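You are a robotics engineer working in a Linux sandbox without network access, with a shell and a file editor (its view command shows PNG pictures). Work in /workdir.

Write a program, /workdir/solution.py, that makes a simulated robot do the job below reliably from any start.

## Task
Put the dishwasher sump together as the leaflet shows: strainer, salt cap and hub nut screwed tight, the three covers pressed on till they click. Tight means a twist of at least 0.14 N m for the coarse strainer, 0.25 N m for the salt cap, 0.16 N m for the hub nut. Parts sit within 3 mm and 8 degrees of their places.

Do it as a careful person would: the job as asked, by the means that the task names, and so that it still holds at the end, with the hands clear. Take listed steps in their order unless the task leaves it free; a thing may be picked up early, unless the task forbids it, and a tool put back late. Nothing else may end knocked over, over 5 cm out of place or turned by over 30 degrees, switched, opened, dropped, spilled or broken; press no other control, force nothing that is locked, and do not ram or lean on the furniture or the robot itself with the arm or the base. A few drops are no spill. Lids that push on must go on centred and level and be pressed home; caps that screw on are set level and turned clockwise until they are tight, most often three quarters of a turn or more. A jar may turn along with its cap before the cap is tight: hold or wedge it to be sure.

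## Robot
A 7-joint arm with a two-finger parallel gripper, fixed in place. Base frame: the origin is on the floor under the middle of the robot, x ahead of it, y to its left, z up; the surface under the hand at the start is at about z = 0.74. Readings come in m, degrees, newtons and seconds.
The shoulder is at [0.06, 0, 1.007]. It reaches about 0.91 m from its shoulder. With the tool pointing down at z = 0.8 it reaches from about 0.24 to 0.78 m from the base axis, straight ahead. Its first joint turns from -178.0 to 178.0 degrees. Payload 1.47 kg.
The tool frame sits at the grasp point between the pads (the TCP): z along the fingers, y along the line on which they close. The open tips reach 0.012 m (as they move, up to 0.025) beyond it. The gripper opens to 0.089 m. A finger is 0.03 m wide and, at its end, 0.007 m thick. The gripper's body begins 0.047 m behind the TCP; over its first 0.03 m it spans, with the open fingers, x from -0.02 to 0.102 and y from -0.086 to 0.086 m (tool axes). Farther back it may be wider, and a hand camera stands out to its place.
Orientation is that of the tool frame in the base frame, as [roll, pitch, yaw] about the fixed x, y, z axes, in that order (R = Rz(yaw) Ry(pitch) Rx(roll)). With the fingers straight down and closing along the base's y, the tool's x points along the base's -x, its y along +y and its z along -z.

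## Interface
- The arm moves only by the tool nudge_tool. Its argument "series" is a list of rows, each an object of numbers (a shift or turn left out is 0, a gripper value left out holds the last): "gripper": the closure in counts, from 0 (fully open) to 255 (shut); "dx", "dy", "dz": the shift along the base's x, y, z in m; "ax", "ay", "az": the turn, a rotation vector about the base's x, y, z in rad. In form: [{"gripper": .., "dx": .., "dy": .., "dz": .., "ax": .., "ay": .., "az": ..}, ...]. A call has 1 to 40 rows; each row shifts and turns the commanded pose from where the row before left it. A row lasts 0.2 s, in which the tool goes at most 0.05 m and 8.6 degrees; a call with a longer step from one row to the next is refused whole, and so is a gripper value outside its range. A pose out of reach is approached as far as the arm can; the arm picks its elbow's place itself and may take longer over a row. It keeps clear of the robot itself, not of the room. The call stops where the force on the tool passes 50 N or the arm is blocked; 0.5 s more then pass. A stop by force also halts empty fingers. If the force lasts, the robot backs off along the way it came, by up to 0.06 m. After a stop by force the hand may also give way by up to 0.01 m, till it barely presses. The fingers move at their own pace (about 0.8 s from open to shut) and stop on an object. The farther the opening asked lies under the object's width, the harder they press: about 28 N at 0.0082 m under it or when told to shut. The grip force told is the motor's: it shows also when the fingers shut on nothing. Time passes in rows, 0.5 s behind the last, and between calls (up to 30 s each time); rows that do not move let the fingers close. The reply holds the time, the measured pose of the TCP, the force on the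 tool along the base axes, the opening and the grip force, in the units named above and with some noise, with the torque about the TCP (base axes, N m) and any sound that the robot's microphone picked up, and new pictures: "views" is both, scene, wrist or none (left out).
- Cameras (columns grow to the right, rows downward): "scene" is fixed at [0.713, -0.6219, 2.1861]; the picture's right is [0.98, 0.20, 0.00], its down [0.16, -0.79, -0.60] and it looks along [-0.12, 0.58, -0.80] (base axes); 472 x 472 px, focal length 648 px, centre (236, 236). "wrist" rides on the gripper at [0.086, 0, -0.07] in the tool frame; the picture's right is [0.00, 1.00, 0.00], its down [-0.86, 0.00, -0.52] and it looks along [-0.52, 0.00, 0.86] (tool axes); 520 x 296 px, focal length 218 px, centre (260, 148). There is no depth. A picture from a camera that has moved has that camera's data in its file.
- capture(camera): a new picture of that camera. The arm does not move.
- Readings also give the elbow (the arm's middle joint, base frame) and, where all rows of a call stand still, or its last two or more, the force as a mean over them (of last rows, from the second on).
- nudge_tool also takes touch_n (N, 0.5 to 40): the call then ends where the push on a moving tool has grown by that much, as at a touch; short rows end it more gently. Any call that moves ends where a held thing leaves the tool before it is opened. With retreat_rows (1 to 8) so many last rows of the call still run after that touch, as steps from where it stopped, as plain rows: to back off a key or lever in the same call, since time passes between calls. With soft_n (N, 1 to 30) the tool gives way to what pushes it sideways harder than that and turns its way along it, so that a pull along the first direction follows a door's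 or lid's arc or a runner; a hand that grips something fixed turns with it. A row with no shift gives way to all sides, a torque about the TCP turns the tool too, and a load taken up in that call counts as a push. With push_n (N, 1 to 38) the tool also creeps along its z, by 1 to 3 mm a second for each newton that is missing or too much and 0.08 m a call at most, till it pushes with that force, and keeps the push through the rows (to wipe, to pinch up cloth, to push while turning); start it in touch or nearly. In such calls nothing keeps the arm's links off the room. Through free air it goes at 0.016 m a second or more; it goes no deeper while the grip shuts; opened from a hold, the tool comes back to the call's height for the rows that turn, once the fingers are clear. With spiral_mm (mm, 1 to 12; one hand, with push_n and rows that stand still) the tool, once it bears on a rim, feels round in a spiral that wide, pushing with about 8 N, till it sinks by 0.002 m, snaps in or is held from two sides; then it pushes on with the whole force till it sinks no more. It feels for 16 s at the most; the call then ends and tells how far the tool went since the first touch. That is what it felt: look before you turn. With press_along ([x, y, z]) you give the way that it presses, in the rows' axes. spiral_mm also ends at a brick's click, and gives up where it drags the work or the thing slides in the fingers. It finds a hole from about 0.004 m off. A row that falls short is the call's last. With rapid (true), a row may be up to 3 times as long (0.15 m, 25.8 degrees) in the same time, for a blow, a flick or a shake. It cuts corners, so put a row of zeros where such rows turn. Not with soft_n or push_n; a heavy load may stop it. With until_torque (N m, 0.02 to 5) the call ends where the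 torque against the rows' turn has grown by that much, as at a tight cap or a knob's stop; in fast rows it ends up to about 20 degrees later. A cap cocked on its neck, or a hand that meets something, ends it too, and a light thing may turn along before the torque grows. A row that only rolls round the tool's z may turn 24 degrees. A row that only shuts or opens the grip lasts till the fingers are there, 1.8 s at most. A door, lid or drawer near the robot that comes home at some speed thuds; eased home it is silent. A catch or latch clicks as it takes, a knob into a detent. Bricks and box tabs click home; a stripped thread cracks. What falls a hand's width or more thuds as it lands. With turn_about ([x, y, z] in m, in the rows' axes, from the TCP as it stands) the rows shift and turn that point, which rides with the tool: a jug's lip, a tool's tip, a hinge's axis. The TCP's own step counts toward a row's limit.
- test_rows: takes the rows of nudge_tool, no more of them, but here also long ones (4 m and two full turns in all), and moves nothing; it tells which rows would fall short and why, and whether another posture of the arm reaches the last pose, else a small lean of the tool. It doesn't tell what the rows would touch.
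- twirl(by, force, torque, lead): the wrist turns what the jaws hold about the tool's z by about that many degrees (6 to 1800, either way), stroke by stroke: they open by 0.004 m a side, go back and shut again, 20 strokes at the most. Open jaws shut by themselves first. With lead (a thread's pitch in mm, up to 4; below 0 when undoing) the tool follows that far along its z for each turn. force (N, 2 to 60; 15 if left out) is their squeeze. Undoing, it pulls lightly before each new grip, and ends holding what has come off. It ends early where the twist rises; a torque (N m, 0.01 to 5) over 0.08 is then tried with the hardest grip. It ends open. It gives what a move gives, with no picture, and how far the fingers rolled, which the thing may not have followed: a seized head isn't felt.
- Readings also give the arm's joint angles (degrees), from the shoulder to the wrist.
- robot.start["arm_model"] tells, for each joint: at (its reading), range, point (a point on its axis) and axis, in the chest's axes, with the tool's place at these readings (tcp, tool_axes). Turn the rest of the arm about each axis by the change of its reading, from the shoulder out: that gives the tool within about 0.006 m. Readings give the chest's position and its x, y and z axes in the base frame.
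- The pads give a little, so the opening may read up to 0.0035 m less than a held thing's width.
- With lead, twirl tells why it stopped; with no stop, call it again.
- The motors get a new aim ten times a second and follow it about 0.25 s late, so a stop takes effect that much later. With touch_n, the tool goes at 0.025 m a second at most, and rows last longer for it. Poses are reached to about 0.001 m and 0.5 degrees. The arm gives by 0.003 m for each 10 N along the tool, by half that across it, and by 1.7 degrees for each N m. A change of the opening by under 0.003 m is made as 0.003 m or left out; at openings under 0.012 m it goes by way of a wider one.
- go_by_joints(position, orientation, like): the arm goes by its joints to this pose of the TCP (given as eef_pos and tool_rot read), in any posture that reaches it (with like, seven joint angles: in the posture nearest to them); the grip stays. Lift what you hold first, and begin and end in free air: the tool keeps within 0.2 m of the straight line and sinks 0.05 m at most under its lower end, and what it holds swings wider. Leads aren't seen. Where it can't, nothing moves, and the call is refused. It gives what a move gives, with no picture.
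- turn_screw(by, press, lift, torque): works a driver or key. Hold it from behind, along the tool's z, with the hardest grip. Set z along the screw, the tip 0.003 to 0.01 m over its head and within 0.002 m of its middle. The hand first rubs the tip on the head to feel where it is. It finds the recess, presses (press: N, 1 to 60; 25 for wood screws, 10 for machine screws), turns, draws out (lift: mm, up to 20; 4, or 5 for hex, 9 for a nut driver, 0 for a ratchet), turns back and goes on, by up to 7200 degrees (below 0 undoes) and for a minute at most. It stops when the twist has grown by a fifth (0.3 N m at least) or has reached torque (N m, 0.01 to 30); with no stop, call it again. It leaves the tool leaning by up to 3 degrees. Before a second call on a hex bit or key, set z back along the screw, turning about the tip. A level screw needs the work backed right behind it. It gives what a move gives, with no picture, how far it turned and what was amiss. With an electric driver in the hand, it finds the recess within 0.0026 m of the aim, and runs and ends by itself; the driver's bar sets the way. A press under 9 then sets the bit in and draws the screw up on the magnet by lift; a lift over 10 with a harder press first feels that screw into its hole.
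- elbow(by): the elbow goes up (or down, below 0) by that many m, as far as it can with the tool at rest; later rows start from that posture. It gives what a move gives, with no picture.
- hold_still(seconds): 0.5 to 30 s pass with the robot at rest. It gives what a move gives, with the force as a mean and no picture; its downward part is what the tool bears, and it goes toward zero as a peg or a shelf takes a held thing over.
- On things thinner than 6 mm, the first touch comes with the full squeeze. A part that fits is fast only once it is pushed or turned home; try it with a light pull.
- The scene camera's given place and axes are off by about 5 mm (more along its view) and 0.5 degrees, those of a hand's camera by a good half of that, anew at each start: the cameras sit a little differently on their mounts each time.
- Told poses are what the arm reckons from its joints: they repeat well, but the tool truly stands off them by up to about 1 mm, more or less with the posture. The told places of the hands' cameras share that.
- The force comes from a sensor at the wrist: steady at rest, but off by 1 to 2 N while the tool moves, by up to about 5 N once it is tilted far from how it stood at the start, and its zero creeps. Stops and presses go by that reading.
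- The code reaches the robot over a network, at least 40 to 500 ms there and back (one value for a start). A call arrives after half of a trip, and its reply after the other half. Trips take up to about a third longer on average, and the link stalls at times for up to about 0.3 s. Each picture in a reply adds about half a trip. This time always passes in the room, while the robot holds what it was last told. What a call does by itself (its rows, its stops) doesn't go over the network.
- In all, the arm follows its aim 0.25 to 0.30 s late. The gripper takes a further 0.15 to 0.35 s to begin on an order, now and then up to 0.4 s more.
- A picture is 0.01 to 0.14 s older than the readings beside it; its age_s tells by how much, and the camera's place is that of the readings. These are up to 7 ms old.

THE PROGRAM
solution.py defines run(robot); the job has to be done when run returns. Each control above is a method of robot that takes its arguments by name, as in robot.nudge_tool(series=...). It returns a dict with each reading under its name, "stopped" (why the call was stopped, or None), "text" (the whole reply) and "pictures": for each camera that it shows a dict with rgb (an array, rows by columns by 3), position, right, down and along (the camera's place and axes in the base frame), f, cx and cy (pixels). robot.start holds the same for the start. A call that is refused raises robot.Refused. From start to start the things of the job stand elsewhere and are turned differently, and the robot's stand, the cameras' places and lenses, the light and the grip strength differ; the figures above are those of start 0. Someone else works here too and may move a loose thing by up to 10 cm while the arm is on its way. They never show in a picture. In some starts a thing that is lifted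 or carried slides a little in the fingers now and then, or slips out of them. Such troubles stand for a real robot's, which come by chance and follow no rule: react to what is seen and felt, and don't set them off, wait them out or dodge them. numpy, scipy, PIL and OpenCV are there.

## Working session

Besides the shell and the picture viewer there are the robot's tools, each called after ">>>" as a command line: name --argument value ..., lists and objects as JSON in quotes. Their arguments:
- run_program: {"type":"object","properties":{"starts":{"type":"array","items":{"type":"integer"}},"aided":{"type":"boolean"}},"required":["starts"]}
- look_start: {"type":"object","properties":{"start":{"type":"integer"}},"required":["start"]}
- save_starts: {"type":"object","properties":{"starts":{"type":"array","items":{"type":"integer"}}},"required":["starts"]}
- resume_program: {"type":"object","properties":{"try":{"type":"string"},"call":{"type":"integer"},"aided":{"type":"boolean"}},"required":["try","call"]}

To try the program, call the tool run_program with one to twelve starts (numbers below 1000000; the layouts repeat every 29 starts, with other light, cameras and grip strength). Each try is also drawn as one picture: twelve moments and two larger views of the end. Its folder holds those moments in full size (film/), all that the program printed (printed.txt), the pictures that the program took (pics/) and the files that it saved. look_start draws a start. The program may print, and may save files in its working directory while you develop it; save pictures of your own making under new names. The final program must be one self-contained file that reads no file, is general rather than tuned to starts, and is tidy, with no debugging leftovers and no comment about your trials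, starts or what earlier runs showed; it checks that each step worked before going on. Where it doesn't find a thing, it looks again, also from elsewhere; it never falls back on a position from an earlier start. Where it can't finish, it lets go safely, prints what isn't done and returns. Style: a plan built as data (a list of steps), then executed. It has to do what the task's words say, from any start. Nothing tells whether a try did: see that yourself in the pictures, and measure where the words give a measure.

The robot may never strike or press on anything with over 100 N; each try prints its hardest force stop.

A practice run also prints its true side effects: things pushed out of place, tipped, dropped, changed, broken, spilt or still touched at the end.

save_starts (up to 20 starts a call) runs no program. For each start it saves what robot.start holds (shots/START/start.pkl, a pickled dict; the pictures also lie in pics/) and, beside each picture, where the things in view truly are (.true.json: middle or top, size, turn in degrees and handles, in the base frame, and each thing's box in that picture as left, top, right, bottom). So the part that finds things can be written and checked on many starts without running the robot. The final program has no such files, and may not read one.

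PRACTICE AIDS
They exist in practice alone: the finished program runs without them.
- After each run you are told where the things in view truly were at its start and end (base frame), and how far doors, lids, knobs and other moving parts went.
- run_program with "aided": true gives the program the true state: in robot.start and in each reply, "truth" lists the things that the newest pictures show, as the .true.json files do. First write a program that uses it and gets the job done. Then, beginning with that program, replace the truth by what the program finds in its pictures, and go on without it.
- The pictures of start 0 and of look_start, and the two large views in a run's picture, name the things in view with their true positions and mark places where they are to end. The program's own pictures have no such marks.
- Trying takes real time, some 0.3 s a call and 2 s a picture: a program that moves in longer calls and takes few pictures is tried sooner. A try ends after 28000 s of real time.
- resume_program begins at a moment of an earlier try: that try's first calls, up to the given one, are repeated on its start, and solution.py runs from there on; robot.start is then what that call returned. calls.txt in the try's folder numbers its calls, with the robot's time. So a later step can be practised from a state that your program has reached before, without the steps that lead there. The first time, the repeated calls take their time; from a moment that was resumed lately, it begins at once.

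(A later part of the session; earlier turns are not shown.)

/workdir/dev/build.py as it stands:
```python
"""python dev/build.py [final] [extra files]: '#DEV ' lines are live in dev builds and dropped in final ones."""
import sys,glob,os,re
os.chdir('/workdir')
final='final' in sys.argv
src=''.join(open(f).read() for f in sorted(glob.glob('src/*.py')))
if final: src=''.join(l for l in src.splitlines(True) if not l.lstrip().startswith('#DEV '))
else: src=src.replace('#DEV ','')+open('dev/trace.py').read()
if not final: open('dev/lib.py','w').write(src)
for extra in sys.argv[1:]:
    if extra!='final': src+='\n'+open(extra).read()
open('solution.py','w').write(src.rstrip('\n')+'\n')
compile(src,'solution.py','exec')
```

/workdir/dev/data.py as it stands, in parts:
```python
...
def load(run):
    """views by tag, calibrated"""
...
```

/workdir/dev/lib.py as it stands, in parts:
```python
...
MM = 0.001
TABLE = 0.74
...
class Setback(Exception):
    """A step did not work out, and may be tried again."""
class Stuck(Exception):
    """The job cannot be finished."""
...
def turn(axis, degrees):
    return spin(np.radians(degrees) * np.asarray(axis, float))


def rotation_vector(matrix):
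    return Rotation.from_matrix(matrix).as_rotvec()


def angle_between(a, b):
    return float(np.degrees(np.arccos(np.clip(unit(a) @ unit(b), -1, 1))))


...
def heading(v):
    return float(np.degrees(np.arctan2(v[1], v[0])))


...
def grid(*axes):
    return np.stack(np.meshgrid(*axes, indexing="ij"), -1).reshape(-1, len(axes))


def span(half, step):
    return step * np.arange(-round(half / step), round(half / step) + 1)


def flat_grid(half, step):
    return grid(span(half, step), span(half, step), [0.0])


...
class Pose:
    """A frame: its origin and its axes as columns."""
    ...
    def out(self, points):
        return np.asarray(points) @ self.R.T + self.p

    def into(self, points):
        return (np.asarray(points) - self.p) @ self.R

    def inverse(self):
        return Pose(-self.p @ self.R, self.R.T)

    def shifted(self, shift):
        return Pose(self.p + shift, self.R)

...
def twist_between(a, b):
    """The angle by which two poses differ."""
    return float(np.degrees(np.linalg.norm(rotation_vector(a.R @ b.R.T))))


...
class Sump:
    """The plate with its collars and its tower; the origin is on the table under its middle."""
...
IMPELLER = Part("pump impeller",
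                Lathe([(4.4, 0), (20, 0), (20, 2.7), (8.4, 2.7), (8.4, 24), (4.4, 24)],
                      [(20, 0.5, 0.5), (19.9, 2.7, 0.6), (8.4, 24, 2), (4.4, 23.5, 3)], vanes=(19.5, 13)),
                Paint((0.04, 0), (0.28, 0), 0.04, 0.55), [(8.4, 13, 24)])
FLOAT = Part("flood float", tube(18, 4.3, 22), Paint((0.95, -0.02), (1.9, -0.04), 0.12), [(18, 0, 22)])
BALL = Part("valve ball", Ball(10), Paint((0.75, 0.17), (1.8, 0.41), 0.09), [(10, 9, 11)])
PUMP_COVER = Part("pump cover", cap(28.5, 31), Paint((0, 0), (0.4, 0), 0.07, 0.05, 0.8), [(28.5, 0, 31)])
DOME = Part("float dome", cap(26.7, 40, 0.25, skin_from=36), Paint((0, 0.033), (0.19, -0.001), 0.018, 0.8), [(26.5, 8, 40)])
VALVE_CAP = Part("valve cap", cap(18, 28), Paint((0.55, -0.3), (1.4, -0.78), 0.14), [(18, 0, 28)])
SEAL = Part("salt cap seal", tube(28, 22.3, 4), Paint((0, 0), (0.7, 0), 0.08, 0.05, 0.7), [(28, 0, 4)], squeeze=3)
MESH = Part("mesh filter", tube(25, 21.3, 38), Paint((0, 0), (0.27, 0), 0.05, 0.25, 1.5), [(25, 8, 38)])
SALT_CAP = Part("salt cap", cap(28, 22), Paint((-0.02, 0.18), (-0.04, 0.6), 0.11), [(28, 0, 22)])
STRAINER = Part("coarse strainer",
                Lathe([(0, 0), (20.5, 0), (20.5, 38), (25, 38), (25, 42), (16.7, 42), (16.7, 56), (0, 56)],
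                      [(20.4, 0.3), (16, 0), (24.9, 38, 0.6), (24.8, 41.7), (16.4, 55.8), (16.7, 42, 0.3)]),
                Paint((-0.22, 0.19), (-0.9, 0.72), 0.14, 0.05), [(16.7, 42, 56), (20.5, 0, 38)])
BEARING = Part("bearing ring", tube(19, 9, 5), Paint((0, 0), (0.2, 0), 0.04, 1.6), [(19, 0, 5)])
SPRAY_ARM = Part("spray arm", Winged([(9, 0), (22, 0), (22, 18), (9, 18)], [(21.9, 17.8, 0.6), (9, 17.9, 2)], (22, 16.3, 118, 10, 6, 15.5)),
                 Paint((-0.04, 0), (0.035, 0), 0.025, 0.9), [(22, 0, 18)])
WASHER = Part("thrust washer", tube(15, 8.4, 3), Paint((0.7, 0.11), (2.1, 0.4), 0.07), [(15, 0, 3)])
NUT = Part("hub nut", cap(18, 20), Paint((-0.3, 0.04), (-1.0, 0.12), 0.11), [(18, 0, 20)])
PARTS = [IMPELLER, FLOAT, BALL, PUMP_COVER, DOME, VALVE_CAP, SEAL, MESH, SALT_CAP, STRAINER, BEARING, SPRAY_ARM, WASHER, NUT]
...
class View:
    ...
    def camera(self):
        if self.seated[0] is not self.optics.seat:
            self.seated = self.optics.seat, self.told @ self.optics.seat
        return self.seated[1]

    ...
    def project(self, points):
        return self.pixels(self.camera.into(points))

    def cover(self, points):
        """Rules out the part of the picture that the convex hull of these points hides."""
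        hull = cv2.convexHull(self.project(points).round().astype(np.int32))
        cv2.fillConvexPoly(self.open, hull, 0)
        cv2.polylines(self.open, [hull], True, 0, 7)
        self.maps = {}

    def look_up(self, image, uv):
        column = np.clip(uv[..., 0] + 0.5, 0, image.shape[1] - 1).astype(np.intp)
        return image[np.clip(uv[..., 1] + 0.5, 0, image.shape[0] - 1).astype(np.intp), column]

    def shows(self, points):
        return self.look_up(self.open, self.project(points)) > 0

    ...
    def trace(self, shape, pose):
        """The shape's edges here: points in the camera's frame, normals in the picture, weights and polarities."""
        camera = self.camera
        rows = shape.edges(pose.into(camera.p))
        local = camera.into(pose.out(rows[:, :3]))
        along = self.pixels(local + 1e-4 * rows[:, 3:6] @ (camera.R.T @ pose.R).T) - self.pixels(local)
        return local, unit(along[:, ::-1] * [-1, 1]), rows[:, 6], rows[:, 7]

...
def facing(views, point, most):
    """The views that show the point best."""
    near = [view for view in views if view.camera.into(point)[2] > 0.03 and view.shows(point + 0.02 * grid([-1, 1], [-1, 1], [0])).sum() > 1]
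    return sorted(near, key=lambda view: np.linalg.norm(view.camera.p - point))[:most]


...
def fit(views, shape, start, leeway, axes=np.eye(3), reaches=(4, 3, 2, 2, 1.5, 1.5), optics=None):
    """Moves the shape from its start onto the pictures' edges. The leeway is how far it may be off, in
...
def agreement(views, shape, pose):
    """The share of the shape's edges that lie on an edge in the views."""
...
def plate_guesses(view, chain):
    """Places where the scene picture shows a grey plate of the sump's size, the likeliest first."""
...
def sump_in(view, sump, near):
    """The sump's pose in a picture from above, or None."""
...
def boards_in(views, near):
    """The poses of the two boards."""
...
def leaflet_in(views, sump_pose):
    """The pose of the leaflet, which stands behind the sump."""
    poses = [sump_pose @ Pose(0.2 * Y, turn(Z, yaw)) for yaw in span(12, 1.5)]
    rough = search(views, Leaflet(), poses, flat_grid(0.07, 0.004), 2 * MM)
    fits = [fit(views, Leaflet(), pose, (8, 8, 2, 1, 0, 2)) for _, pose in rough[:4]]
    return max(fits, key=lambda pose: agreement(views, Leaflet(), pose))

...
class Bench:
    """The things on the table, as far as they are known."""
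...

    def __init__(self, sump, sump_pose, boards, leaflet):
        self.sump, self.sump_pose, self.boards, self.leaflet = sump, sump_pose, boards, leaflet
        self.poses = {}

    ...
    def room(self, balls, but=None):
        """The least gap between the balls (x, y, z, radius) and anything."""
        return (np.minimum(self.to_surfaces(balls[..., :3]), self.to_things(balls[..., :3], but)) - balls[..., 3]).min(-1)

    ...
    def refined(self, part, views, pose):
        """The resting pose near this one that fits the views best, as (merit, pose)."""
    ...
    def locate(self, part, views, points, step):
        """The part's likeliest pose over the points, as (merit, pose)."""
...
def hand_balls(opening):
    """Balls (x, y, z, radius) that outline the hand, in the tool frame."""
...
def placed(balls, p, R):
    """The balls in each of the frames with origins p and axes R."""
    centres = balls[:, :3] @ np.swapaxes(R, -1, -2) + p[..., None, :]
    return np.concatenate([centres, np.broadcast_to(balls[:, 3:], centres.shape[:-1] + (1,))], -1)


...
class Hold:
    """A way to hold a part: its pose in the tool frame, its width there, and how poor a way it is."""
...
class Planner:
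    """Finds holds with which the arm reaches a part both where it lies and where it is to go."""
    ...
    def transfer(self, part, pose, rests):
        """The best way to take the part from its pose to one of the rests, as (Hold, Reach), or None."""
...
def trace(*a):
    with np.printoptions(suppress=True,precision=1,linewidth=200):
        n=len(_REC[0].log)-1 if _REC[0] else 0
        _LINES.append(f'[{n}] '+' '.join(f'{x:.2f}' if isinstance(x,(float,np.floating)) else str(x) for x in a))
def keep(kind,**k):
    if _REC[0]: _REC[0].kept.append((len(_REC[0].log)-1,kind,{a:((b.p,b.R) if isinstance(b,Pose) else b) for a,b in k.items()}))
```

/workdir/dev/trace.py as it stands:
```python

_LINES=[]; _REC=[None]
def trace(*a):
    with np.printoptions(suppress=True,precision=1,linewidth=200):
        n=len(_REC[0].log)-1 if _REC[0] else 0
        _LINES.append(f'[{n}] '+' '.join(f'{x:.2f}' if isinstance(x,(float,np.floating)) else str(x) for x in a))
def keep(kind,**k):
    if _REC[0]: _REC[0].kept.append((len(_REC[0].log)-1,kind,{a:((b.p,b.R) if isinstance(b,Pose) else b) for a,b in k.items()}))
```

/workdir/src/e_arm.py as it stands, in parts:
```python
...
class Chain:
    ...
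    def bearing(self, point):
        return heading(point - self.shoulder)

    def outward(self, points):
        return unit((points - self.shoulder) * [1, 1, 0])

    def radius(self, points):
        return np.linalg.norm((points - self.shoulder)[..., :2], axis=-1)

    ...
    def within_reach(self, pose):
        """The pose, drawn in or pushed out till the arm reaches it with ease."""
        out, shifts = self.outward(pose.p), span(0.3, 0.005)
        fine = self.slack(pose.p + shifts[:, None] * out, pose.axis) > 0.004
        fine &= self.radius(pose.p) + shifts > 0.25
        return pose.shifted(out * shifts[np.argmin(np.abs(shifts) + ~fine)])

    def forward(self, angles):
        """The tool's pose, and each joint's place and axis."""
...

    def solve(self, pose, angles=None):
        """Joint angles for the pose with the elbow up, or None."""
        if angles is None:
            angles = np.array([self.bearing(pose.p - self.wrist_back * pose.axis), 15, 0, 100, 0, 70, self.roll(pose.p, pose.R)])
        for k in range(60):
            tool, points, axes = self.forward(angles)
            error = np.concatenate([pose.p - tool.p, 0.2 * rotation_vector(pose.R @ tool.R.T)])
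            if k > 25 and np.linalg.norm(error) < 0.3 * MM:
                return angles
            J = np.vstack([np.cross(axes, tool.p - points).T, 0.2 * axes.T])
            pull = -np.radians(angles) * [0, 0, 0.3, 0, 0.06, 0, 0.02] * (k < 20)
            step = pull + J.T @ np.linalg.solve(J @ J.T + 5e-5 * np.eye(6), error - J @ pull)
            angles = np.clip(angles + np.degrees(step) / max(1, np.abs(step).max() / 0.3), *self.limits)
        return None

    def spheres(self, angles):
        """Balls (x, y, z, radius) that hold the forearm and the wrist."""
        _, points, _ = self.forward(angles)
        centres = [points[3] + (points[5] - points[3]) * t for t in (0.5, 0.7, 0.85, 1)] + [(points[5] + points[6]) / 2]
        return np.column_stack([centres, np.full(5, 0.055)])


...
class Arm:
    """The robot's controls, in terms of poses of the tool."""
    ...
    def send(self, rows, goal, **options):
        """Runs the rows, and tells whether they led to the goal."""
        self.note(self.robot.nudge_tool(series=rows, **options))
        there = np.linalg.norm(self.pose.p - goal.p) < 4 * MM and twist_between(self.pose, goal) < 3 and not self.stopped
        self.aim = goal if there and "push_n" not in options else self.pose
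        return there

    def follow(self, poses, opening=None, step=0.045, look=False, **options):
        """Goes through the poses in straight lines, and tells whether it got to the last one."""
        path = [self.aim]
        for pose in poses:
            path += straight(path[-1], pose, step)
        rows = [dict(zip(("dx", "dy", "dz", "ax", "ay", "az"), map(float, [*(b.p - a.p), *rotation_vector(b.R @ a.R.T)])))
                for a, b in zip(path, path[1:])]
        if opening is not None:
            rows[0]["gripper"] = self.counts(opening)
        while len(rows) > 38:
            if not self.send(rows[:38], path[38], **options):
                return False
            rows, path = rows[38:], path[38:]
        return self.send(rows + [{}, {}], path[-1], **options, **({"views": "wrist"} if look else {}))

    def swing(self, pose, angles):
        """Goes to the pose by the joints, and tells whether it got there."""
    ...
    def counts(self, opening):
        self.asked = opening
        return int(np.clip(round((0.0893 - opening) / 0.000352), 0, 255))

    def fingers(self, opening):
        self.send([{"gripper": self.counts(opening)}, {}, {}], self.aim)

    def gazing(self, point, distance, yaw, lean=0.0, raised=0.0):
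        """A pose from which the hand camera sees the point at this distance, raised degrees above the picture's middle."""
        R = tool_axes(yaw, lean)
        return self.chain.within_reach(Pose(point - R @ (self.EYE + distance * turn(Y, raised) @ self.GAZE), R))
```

View /workdir/v/a.png

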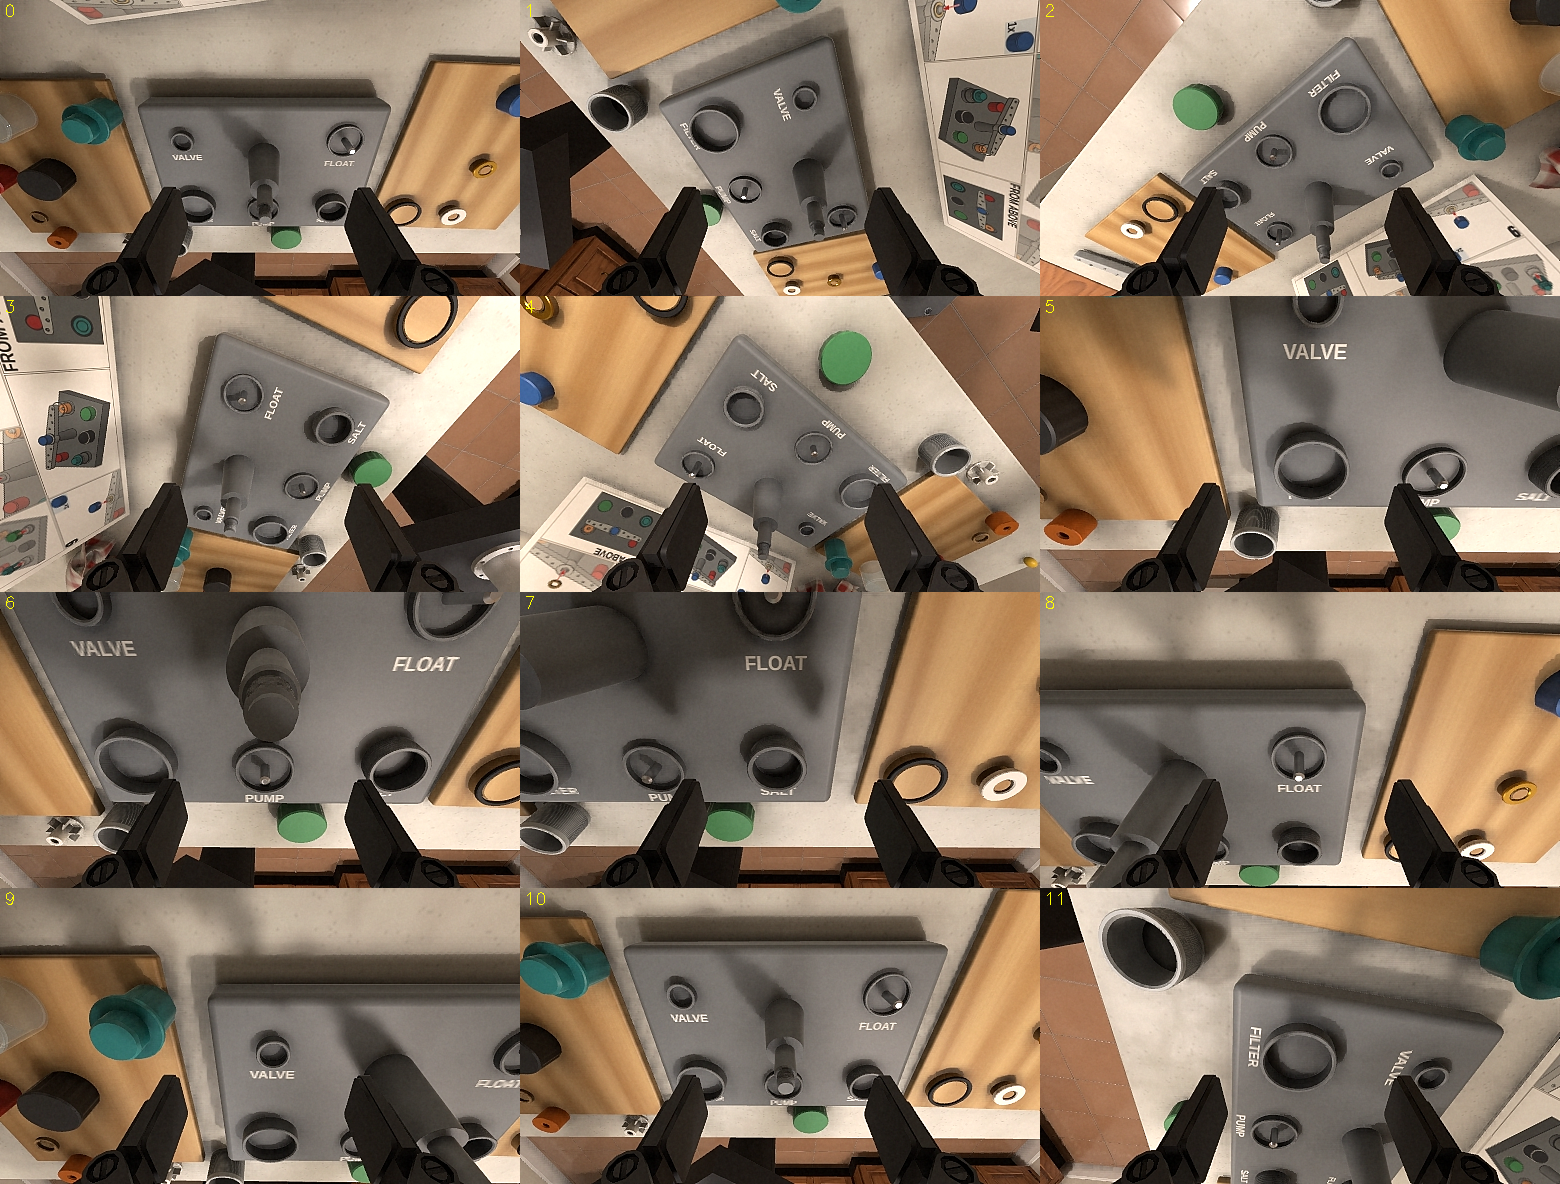

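```bash
cd /workdir && python - <<'E'
import re
s=open('src/e_arm.py').read()
s=s.replace('''    def solve(self, pose, angles=None):
        """Joint angles for the pose with the elbow up, or None."""''','''    def solve(self, pose, angles=None, plain=True):
        """Joint angles for the pose, or None: in the plain posture with the elbow up, or else next to the given ones."""''')
s=s.replace('''            if k > 25 and np.linalg.norm(error) < 0.3 * MM:''','''            if k >= 25 * plain and np.linalg.norm(error) < 0.3 * MM:''')
s=s.replace("* (k < 20)","* (plain and k < 20)")
s=s.replace('''        if opening is not None:
            rows[0]["gripper"] = self.counts(opening)
''','''        if opening is not None and opening != self.asked:
            rows[0]["gripper"] = self.counts(opening)
''')
s=s.replace('''    def fingers(self, opening):
        self.send([{"gripper": self.counts(opening)}, {}, {}], self.aim)
''','''    def fingers(self, opening, look=False):
        self.send([{"gripper": self.counts(opening)}, {}, {}], self.aim, **({"views": "wrist"} if look else {}))
''')
open('src/e_arm.py','w').write(s)
E
cat > src/i_pilot.py <<'E'


# ------------------------------------------------------------------ getting about

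class Pilot:
    """Takes the hand, and the part that it holds, clear over the things on the bench."""
    OVER_ALL = TABLE + 0.095

    def __init__(self, arm, bench):
        self.arm, self.chain, self.bench = arm, arm.chain, bench
        self.part = self.held = None

    def outline(self, opening):
        balls = hand_balls(opening)
        if self.part:
            hull = self.held.out(self.part.shape.hull[::3])
            balls = np.vstack([balls, np.column_stack([hull, 0 * hull[:, 0]])])
        return balls

    def is_clear(self, start, end, outline):
        """Whether the arm stays well over everything as its joints go from start to end."""
        for angles in np.linspace(start, end, 3 + int(np.abs(end - start).max() / 4)):
            tool = self.chain.forward(angles)[0]
            balls = np.vstack([placed(outline, tool.p, tool.R), self.chain.spheres(angles)])
            if (balls[:, 2] - balls[:, 3]).min() < self.OVER_ALL or self.bench.room(balls, self.part) < 0.025:
                return False
        return True

    def raised(self, pose, height):
        """The pose at no less than this height; the higher, the farther in from the leaflet."""
        if pose.p[2] >= height:
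            return pose
        inward = max(0.0, self.chain.radius(pose.p) - np.interp(height, [0.92, 1.04], [0.9, 0.55]))
        return self.chain.within_reach(pose.shifted(Z * (height - pose.p[2]) - inward * self.chain.outward(pose.p)))

    def travel(self, goal, opening=None):
        """Goes up no higher than it must, across by the joints, and down to the goal."""
        arm, angles = self.arm, self.chain.solve(goal)
        if angles is None:
            raise Setback("that is out of reach")
        outline = self.outline(arm.opening)
        for height in np.arange(0.85, 1.15, 0.015):
            start, end = self.raised(arm.aim, height), self.raised(goal, height)
            ends = self.chain.solve(start, arm.joints, plain=False), self.chain.solve(end, angles)
            if ends[0] is not None and ends[1] is not None and self.is_clear(*ends, outline):
                #DEV trace('travel', goal.p * 1000, 'at', height)
                there = (start is arm.aim or arm.follow([start])) and arm.swing(end, ends[1]) and arm.follow([goal], opening, look=True)
                if not there:
                    raise Setback(f"the arm stopped on its way ({arm.stopped})")
                return
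        raise Setback("there is no free way")
E
cat > src/j_scout.py <<'E'


# ------------------------------------------------------------------ looking

class Scout:
    """Looks for the things and keeps the bench up to date."""
    STATIONS = [(0.2, -0.15), (0.42, -0.15), (0.44, 0.07), (0.24, 0.07), (-0.24, 0.07), (-0.46, 0.07), (-0.44, -0.15), (-0.2, -0.15)]
    SURE = 0.35

    def __init__(self, arm, bench, pilot):
        self.arm, self.chain, self.bench, self.pilot = arm, arm.chain, bench, pilot
        self.sights = {}

    def over(self, point, distance=0.32):
        return self.arm.gazing(point, distance, self.chain.bearing(point), 31)

    def look_from(self, pose):
        self.pilot.travel(pose, 0.004)
        return self.arm.view()

    def find_sump(self):
        """Tries the places that the scene picture suggests, and then all round."""
        arm, bench = self.arm, self.bench
        guesses = plate_guesses(arm.view("scene"), self.chain)
        around = [self.chain.shoulder * [1, 1, 0] + turn(Z, bearing) @ [0.5, 0, TABLE + Sump.PLATE] for bearing in (0, 30, 60, 90, -30, -60, -90)]
        arm.follow([arm.pose.shifted(Z * max(0, 1.03 - arm.pose.p[2]))], 0.004)
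        for guess in guesses + around:
            station = self.over(guess)
            angles = self.chain.solve(station)
            if angles is not None and arm.swing(station, angles) and (pose := sump_in(arm.view(), bench.sump, guess)):
                bench.sump_pose, bench.leaflet = pose, pose @ Pose(0.17 * Y)
                return
        raise Stuck("the sump is nowhere to be seen")

    def calibrate(self):
        """Learns the hand camera's colour cast and true seat from the sump."""
        arm, bench, view = self.arm, self.bench, self.arm.view()
        plate = bench.sump_pose.out(grid(span(0.14, 0.01), span(0.095, 0.01), [Sump.PLATE]))
        arm.optics.grey = np.median(view.look_up(view.rgb, view.project(plate))[view.shows(plate)], 0)
        views, middle = [arm.view()], bench.sump_pose.out([0, -0.01, 0.04])
        for aside in (-115, 0, 115):
            views.append(self.look_from(arm.gazing(middle, 0.26, self.chain.bearing(middle) + aside, 8 if aside else 15, 10)))
            bench.sump_pose = fit(views, bench.sump, bench.sump_pose, (10, 10, 0.3, 0, 0, 5), reaches=(6, 5, 4, 3, 3, 2, 2, 1.5, 1.5), optics=arm.optics)
        #DEV trace('sump', bench.sump_pose.p * 1000, heading(bench.sump_pose.R[:, 0]), arm.optics.seat.p * 1000)
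        return views

    def survey(self, parts):
        """Finds the sump, the boards, the leaflet and the parts."""
        bench = self.bench
        self.find_sump()
        views = self.calibrate()
        views += [self.look_from(self.over(bench.sump_pose.out([x, y, 0]))) for x, y in self.STATIONS]
        bench.boards, bench.leaflet = boards_in(views, bench.sump_pose.p), leaflet_in(views, bench.sump_pose)
        for part in sorted(parts, key=lambda part: -np.hypot(*part.paint.rich)):
            self.note(part, views, *bench.locate(part, views, self.whole_table(), 0.004))

    def whole_table(self):
        return self.bench.sump_pose.out(grid(span(0.68, 0.004), span(0.28, 0.004) + 0.02, [0.0]))

    def note(self, part, views, merit, pose):
        #DEV trace('seen', part.name, merit, pose and pose.p * 1000, pose and pose.tilt)
        if merit > self.SURE:
            self.bench.poses[part], self.sights[part] = pose, facing(views, pose.p, 3)
        return merit > self.SURE

    def is_still_there(self, part, view):
        """Checks the part's pose against a new picture, and refines it."""
        old = self.bench.poses[part]
        merit, pose = self.bench.refined(part, [view], old)
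        #DEV trace('close look', part.name, merit, (pose.p - old.p) * 1000, pose.tilt, old.tilt)
        if merit < self.SURE or np.linalg.norm(pose.out(part.shape.middle) - old.out(part.shape.middle)) > 4 * MM:
            return False
        views = [view] * 2 + self.sights[part]
        return self.note(part, views, *self.bench.refined(part, views, old))

    def seek(self, part):
        """Looks for a part that is not where it was: first near by, then all over the table."""
        bench, old = self.bench, self.bench.poses.pop(part, None)
        if old is not None:
            spot = np.array([*old.p[:2], TABLE])
            aside = np.cross(Z, self.chain.outward(spot))
            views = [self.look_from(self.over(spot + side * aside, 0.3)) for side in (0.08, -0.08)]
            if self.note(part, views, *bench.locate(part, views, spot + flat_grid(0.16, 0.004), 0.004)):
                return
        views = [self.look_from(self.over(bench.sump_pose.out([x, y, 0]))) for x, y in self.STATIONS]
        if not self.note(part, views, *bench.locate(part, views, self.whole_table(), 0.004)):
            raise Setback(f"the {part.name} is not to be seen")

    def gauge(self, view, leeway):
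        """Measures how the held part sits in the hand."""
        pilot, tool = self.pilot, view.tool
        pose = fit([view], pilot.part.shape, tool @ pilot.held, leeway, tool.R, reaches=(6, 4, 3, 2, 1.5, 1.5))
        #DEV trace('gauge', pilot.part.name, agreement([view], pilot.part.shape, pose), ((tool.inverse() @ pose).p - pilot.held.p) * 1000, np.degrees(rotation_vector((tool.inverse() @ pose).R @ pilot.held.R.T)))
        #DEV keep('gauge', name=pilot.part.name, before=tool @ pilot.held, after=pose)
        return tool.inverse() @ pose

    def sight_sump(self, view):
        """The sump's pose as this picture shows it."""
        bench = self.bench
        for part, pose in [*bench.poses.items(), (self.pilot.part, view.tool @ self.pilot.held)]:
            if view.camera.into(pose.p)[2] > 0.05:
                view.cover(pose.out(part.shape.hull))
        pose = fit([view], bench.sump, bench.sump_pose, (1, 1, 0.2, 0, 0, 0.1), reaches=(3, 2, 1.5, 1.5))
        #DEV trace('sump now', (pose.p - bench.sump_pose.p) * 1000)
        return pose
E
cat > src/k_job.py <<'E'


# ------------------------------------------------------------------ the job

@dataclass(frozen=True)
class Step:
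    """A part for a seat. Its foot meets the seat at entry and ends at rest, in mm over the plate."""
    part: Part
    seat: str
    entry: float
    rest: float
    fixing: str = "lay"
    drop: float = 1
    torque: float = 0


class Fitter:
    def __init__(self, robot):
        self.robot, self.arm = robot, Arm(robot)
        self.bench = Bench(Sump())
        self.pilot = Pilot(self.arm, self.bench)
        self.scout, self.planner = Scout(self.arm, self.bench, self.pilot), Planner(self.arm.chain, self.bench)

    def rests(self, step):
        home = self.bench.seat(step.seat).shifted(Z * (step.rest + step.drop) * MM)
        yaws = span(180, 7.5)[1:] if step.part.shape.hub is step.part.shape else (0, 180)
        return [(0.0, home @ Pose(np.zeros(3), turn(Z, yaw))) for yaw in yaws]

    def pick(self, part, rests):
        arm, bench, pilot = self.arm, self.bench, self.pilot
        for _ in range(4):
            if part not in bench.poses:
                self.scout.seek(part)
            before = bench.poses[part]
            plan = self.planner.transfer(part, before, rests)
            if plan is None:
                raise Setback(f"there is no way to take the {part.name}")
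            hold, reach = plan
            #DEV trace('plan', part.name, 'pitch', angle_between(hold.pose.axis, -Z), hold.pose.p * 1000, hold.cost, reach.cost, reach.opening * 1000)
            pilot.travel(reach.tool @ Pose(-0.07 * Z), Arm.FULL)
            if self.scout.is_still_there(part, arm.view()):
                break
            self.scout.seek(part)
        else:
            raise Setback(f"the {part.name} is not to be made out")
        now = bench.poses[part]
        R = swing(before.axis, now.axis) @ reach.tool.R
        tool = Pose(now.p - R @ hold.pose.p, R)
        arm.follow([tool @ Pose(-0.035 * Z)], reach.opening)
        if not arm.follow([tool], step=0.004, touch_n=6):
            arm.follow([arm.aim @ Pose(-0.06 * Z)])
            raise Setback(f"the fingers met something by the {part.name}")
        #DEV trace('at grip', arm.pose.into(tool.p) * 1000, twist_between(arm.pose, tool))
        arm.fingers(hold.width - part.squeeze * MM, look=True)
        #DEV trace('gripped', arm.opening * 1000, hold.width * 1000, arm.grip, arm.force)
        pilot.part, pilot.held = part, arm.pose.inverse() @ Pose(now.p, tool.R @ hold.pose.R)
        pilot.held.p[1] = 0
        self.hold = hold
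        pilot.held = self.scout.gauge(arm.view(), (1.5, 0.3, 0.3, 0, 0.5, 3))
        del bench.poses[part]
        arm.follow([arm.aim.shifted(0.02 * Z)], step=0.01)

    def bring(self, step):
        arm, pilot = self.arm, self.pilot
        reach = self.planner.reach(step.part, Hold(pilot.held, self.hold.width), self.rests(step))
        if reach is None:
            raise Setback("no way to set it")
        home = reach.tool @ pilot.held
        pilot.travel(reach.tool.shifted(Z * (step.entry - step.rest + 15) * MM))
        view = arm.view()
        pilot.held = self.scout.gauge(view, (1.5, 0.3, 0.5, 0, 1, 3))
        seat = self.scout.sight_sump(view).out(self.bench.sump.seat(step.seat))
        at = lambda height: Pose(seat + Z * height * MM, home.R) @ pilot.held.inverse()
        arm.follow([at(step.entry + 4)], step=0.005)
        #DEV trace('over', (arm.pose.p - arm.aim.p) * 1000, twist_between(arm.pose, arm.aim), arm.force)
        height = lambda: ((arm.pose @ pilot.held).p - seat)[2] / MM
        arm.follow([at(step.rest + step.drop if step.fixing == "lay" else step.rest - 3)], step=0.002, touch_n=4, look=True)
        #DEV trace('down', height(), (arm.pose.p - at(height()).p) * 1000, arm.force)
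        if step.fixing == "press":
            arm.send([{}] * 25, arm.aim, push_n=30, press_along=[0, 0, -1], views="wrist")
            #DEV trace('pressed', height(), arm.force)
            arm.follow([arm.aim.shifted(Z * 0.0003 * arm.force[2])])
        if step.fixing == "screw":
            arm.note(self.robot.twirl(by=900, force=20, torque=step.torque * 1.3, lead=3))
            arm.aim, arm.asked = arm.pose, None
            #DEV trace('twirled', height(), arm.force)
        arm.fingers(reach.opening)
        self.bench.poses[step.part] = Pose(seat + Z * step.rest * MM, home.R)
        if step.fixing != "lay":
            self.bench.sump.covered.add(step.seat)
        pilot.part = pilot.held = None
        arm.follow([arm.aim @ Pose(-0.03 * Z)], step=0.015)
        arm.follow([arm.aim @ Pose(-0.04 * Z)], Arm.FULL, look=True)
        #DEV keep('placed', name=step.part.name, pose=self.bench.poses[step.part])

    def carry_out(self, step):
        self.pick(step.part, self.rests(step))
        self.bring(step)


PLAN = [
    Step(IMPELLER, "pump", 21, 0),
    Step(FLOAT, "float", 30, 0),
    Step(BALL, "valve", 8, 0, drop=4),
    Step(PUMP_COVER, "pump", 24, 0, "press"),
    Step(DOME, "float", 30, 0, "press"),
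    Step(VALVE_CAP, "valve", 20, 0, "press"),
    Step(SEAL, "salt", 15.2, 0, drop=2),
    Step(MESH, "filter", 13, 0),
    Step(SALT_CAP, "salt", 15.2, 4, "screw", torque=0.25),
    Step(STRAINER, "filter", 38, 0, "screw", torque=0.14),
    Step(BEARING, "tower", 104, 63.5),
    Step(SPRAY_ARM, "tower", 104, 68.5),
    Step(WASHER, "tower", 104, 86.5, drop=3),
    Step(NUT, "tower", 104, 89.5, "screw", torque=0.16),
]


def run(robot):
    fitter = Fitter(robot)
    #DEV first = resume(fitter)
    #DEV if first is None:
    #DEV     fitter.scout.survey([step.part for step in PLAN])
    for step in PLAN[first or 0:]:
        #DEV checkpoint(fitter, PLAN.index(step))
        fitter.carry_out(step)
E
python - <<'E'
s=open('/workdir/src/g_world.py').read()
s=s.replace('''    def __init__(self, sump, sump_pose, boards, leaflet):
        self.sump, self.sump_pose, self.boards, self.leaflet = sump, sump_pose, boards, leaflet
''','''    def __init__(self, sump, sump_pose=None, boards=(), leaflet=None):
        self.sump, self.sump_pose, self.boards, self.leaflet = sump, sump_pose, boards, leaflet
''')
open('/workdir/src/g_world.py','w').write(s)
E
cat >> dev/trace.py <<'E'
RESUME=None; STOP_AT=99
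def _p(q): return (q.p,q.R)
def checkpoint(f,k):
    trace('======== STEP',k,PLAN[k].part.name,'clock',f.arm.reply['clock'])
    b=f.bench
    if _REC[0]: _REC[0].kept.append((len(_REC[0].log)-1,'state',dict(k=k,seat=_p(f.arm.optics.seat),grey=f.arm.optics.grey,sump=_p(b.sump_pose),boards=[_p(q) for q in b.boards],leaflet=_p(b.leaflet),poses={a.name:_p(q) for a,q in b.poses.items()},covered=set(b.sump.covered),aim=_p(f.arm.aim),start={a:c for a,c in _REC[0].start.items() if a!='pictures'})))
    if k>=STOP_AT: raise SystemExit
def resume(f):
    if not RESUME: return None
    import pickle,base64
    d=pickle.loads(base64.b64decode(RESUME)); b=f.bench
    f.arm.optics.seat=Pose(*d['seat']); f.arm.optics.grey=d['grey']; b.sump_pose=Pose(*d['sump']); b.boards=[Pose(*q) for q in d['boards']]; b.leaflet=Pose(*d['leaflet'])
    b.poses={a:Pose(*d['poses'][a.name]) for a in PARTS if a.name in d['poses']}; b.sump.covered=set(d['covered']); f.arm.aim=Pose(*d['aim']); f.scout.sights={a:[] for a in PARTS}
    return d['k']
E
cat > dev/resume.py <<'E'
"""python dev/resume.py run step [stop]: builds solution.py to resume that run at that step; prints the call number"""
import sys,pickle,base64,os
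run,k=sys.argv[1],int(sys.argv[2])
n,_,d=[x for x in pickle.load(open(f'/workdir/runs/{run}/kept.pkl','rb')) if x[1]=='state' and x[2]['k']==k][0]
st=d.pop('start'); st={a:st[a] for a in ('arm_model','chest position','chest axes','eef_pos','tool_rot')}
open('/tmp/res.py','w').write(f"RESUME={base64.b64encode(pickle.dumps(d))!r}\nSTOP_AT={sys.argv[3] if len(sys.argv)>3 else 99}\n_C=Chain\nChain=lambda start:_C({st!r})\n")
os.system('python /workdir/dev/build.py /tmp/res.py dev/rec.py'); print('call',n)
E
python dev/build.py dev/rec.py && python -c "
import sys;sys.path.insert(0,'dev')
import lib"
```

```text
(no output)
```

>>> run_program --starts '[2,26]' --aided true

```text
start 2: the program ran to its end; ended at 708 s after 235 calls; force stops 0; side effects: none; picture: runs/009_start2/film.png
truly, at the start (base frame, m): dishwasher sump middle [0.512, 0.215, 0.811], turned -45.0 degrees; pump impeller middle [0.115, 0.465, 0.752], turned 104.0 degrees; mesh filter middle [0.35, 0.344, 0.771], turned -51.0 degrees; flood float middle [0.47, 0.439, 0.751], turned 125.0 degrees; salt cap seal middle [0.596, -0.035, 0.763], turned -52.0 degrees; bearing ring middle [0.647, -0.1, 0.763], turned -52.0 degrees; spray arm middle [0.754, -0.154, 0.761], turned -149.0 degrees; thrust washer middle [0.722, -0.042, 0.762], turned -52.0 degrees; valve cap middle [0.219, 0.466, 0.766], turned -45.0 degrees; pump cover middle [0.272, 0.413, 0.767], turned -45.0 degrees; coarse strainer middle [0.352, 0.168, 0.768], turned 36.0 degrees; float dome middle [0.335, 0.527, 0.772], turned -60.0 degrees; salt cap middle [0.491, 0.001, 0.751], turned 6.0 degrees; hub nut middle [0.733, 0.075, 0.762], turned 76.0 degrees; sump parts board middle [0.275, 0.409, 0.748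], turned -45.0 degrees; sump leaflet middle [0.72, 0.422, 0.873], turned -47.0 degrees
truly, at the end (base frame, m): dishwasher sump middle [0.511, 0.215, 0.811], turned -45.0 degrees; pump impeller middle [0.47, 0.174, 0.79], turned 46.0 degrees; mesh filter middle [0.405, 0.25, 0.797], turned -66.0 degrees; flood float middle [0.624, 0.186, 0.789], turned 101.0 degrees; salt cap seal middle [0.596, -0.034, 0.763], turned -52.0 degrees; spray arm middle [0.537, 0.239, 0.856], turned 135.0 degrees; thrust washer middle [0.536, 0.24, 0.866], turned -24.0 degrees; valve cap middle [0.483, 0.328, 0.792], turned -85.0 degrees; pump cover middle [0.224, 0.361, 0.767], turned -45.0 degrees; coarse strainer middle [0.405, 0.25, 0.807], turned 53.0 degrees; float dome middle [0.625, 0.187, 0.798], turned -86.0 degrees; salt cap middle [0.547, 0.109, 0.793], turned -157.0 degrees; hub nut middle [0.536, 0.24, 0.885], turned -81.0 degrees; sump leaflet middle [0.72, 0.422, 0.873], turned -47.0 degrees; sump parts board middle [0.275, 0.409, 0.748], turned -45.0 degrees; spray arm board middle [0.717, -0.035, 0.752], turned -52.0 degrees

start 26: the program crashed; ended at 111 s after 44 calls; force stops 0; side effects: none; picture: runs/009_start26/film.png
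truly, at the start (base frame, m): dishwasher sump middle [0.5, 0.283, 0.811], turned -42.0 degrees; valve ball middle [0.071, 0.447, 0.75], turned 92.0 degrees; pump impeller middle [0.144, 0.565, 0.752], turned 161.0 degrees; mesh filter middle [0.197, 0.323, 0.759], turned 128.0 degrees; flood float middle [0.189, 0.607, 0.751], turned 38.0 degrees; salt cap seal middle [0.606, 0.068, 0.763], turned -52.0 degrees; bearing ring middle [0.657, 0.002, 0.763], turned -52.0 degrees; spray arm middle [0.765, -0.024, 0.761], turned 46.0 degrees; thrust washer middle [0.732, 0.06, 0.762], turned -52.0 degrees; valve cap middle [0.219, 0.537, 0.766], turned -45.0 degrees; pump cover middle [0.272, 0.484, 0.767], turned -45.0 degrees; coarse strainer middle [0.435, 0.508, 0.78], turned -78.0 degrees; float dome middle [0.362, 0.56, 0.772], turned -83.0 degrees; salt cap middle [0.371, 0.176, 0.751], turned -43.0 degrees; hub nut middle [0.52, -0.006, 0.75], turned 167.0 degrees; sump parts board middle [0.275, 0.48, 0.748], turned -45.0 degrees
truly, at the end (base frame, m): dishwasher sump middle [0.5, 0.283, 0.811], turned -42.0 degrees; valve ball middle [0.071, 0.447, 0.75], turned 92.0 degrees; pump impeller middle [0.461, 0.24, 0.79], turned 99.0 degrees; mesh filter middle [0.197, 0.323, 0.759], turned 128.0 degrees; flood float middle [0.137, 0.599, 0.751], turned 37.0 degrees; salt cap seal middle [0.606, 0.068, 0.763], turned -52.0 degrees; bearing ring middle [0.657, 0.002, 0.763], turned -52.0 degrees; spray arm middle [0.765, -0.024, 0.761], turned 46.0 degrees; thrust washer middle [0.732, 0.06, 0.762], turned -52.0 degrees; valve cap middle [0.219, 0.537, 0.766], turned -45.0 degrees; pump cover middle [0.272, 0.484, 0.767], turned -45.0 degrees; coarse strainer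 middle [0.435, 0.508, 0.78], turned -78.0 degrees; float dome middle [0.362, 0.56, 0.772], turned -83.0 degrees; salt cap middle [0.371, 0.176, 0.751], turned -43.0 degrees; hub nut middle [0.52, -0.006, 0.75], turned 167.0 degrees; sump parts board middle [0.275, 0.48, 0.748], turned -45.0 degrees
Traceback (most recent call last):
  File "solution.py", line 1350, in run
    try: _run(robot)
         ~~~~^^^^^^^
  File "solution.py", line 1305, in run
    fitter.carry_out(step)
    ~~~~~~~~~~~~~~~~^^^^^^
  File "solution.py", line 1276, in carry_out
    self.pick(step.part, self.rests(step))
    ~~~~~~~~~^^^^^^^^^^^^^^^^^^^^^^^^^^^^^
  File "solution.py", line 1231, in pick
    raise Setback(f"the fingers met something by the {part.name}")
<run_path>.Setback: the fingers met something by the flood float
```

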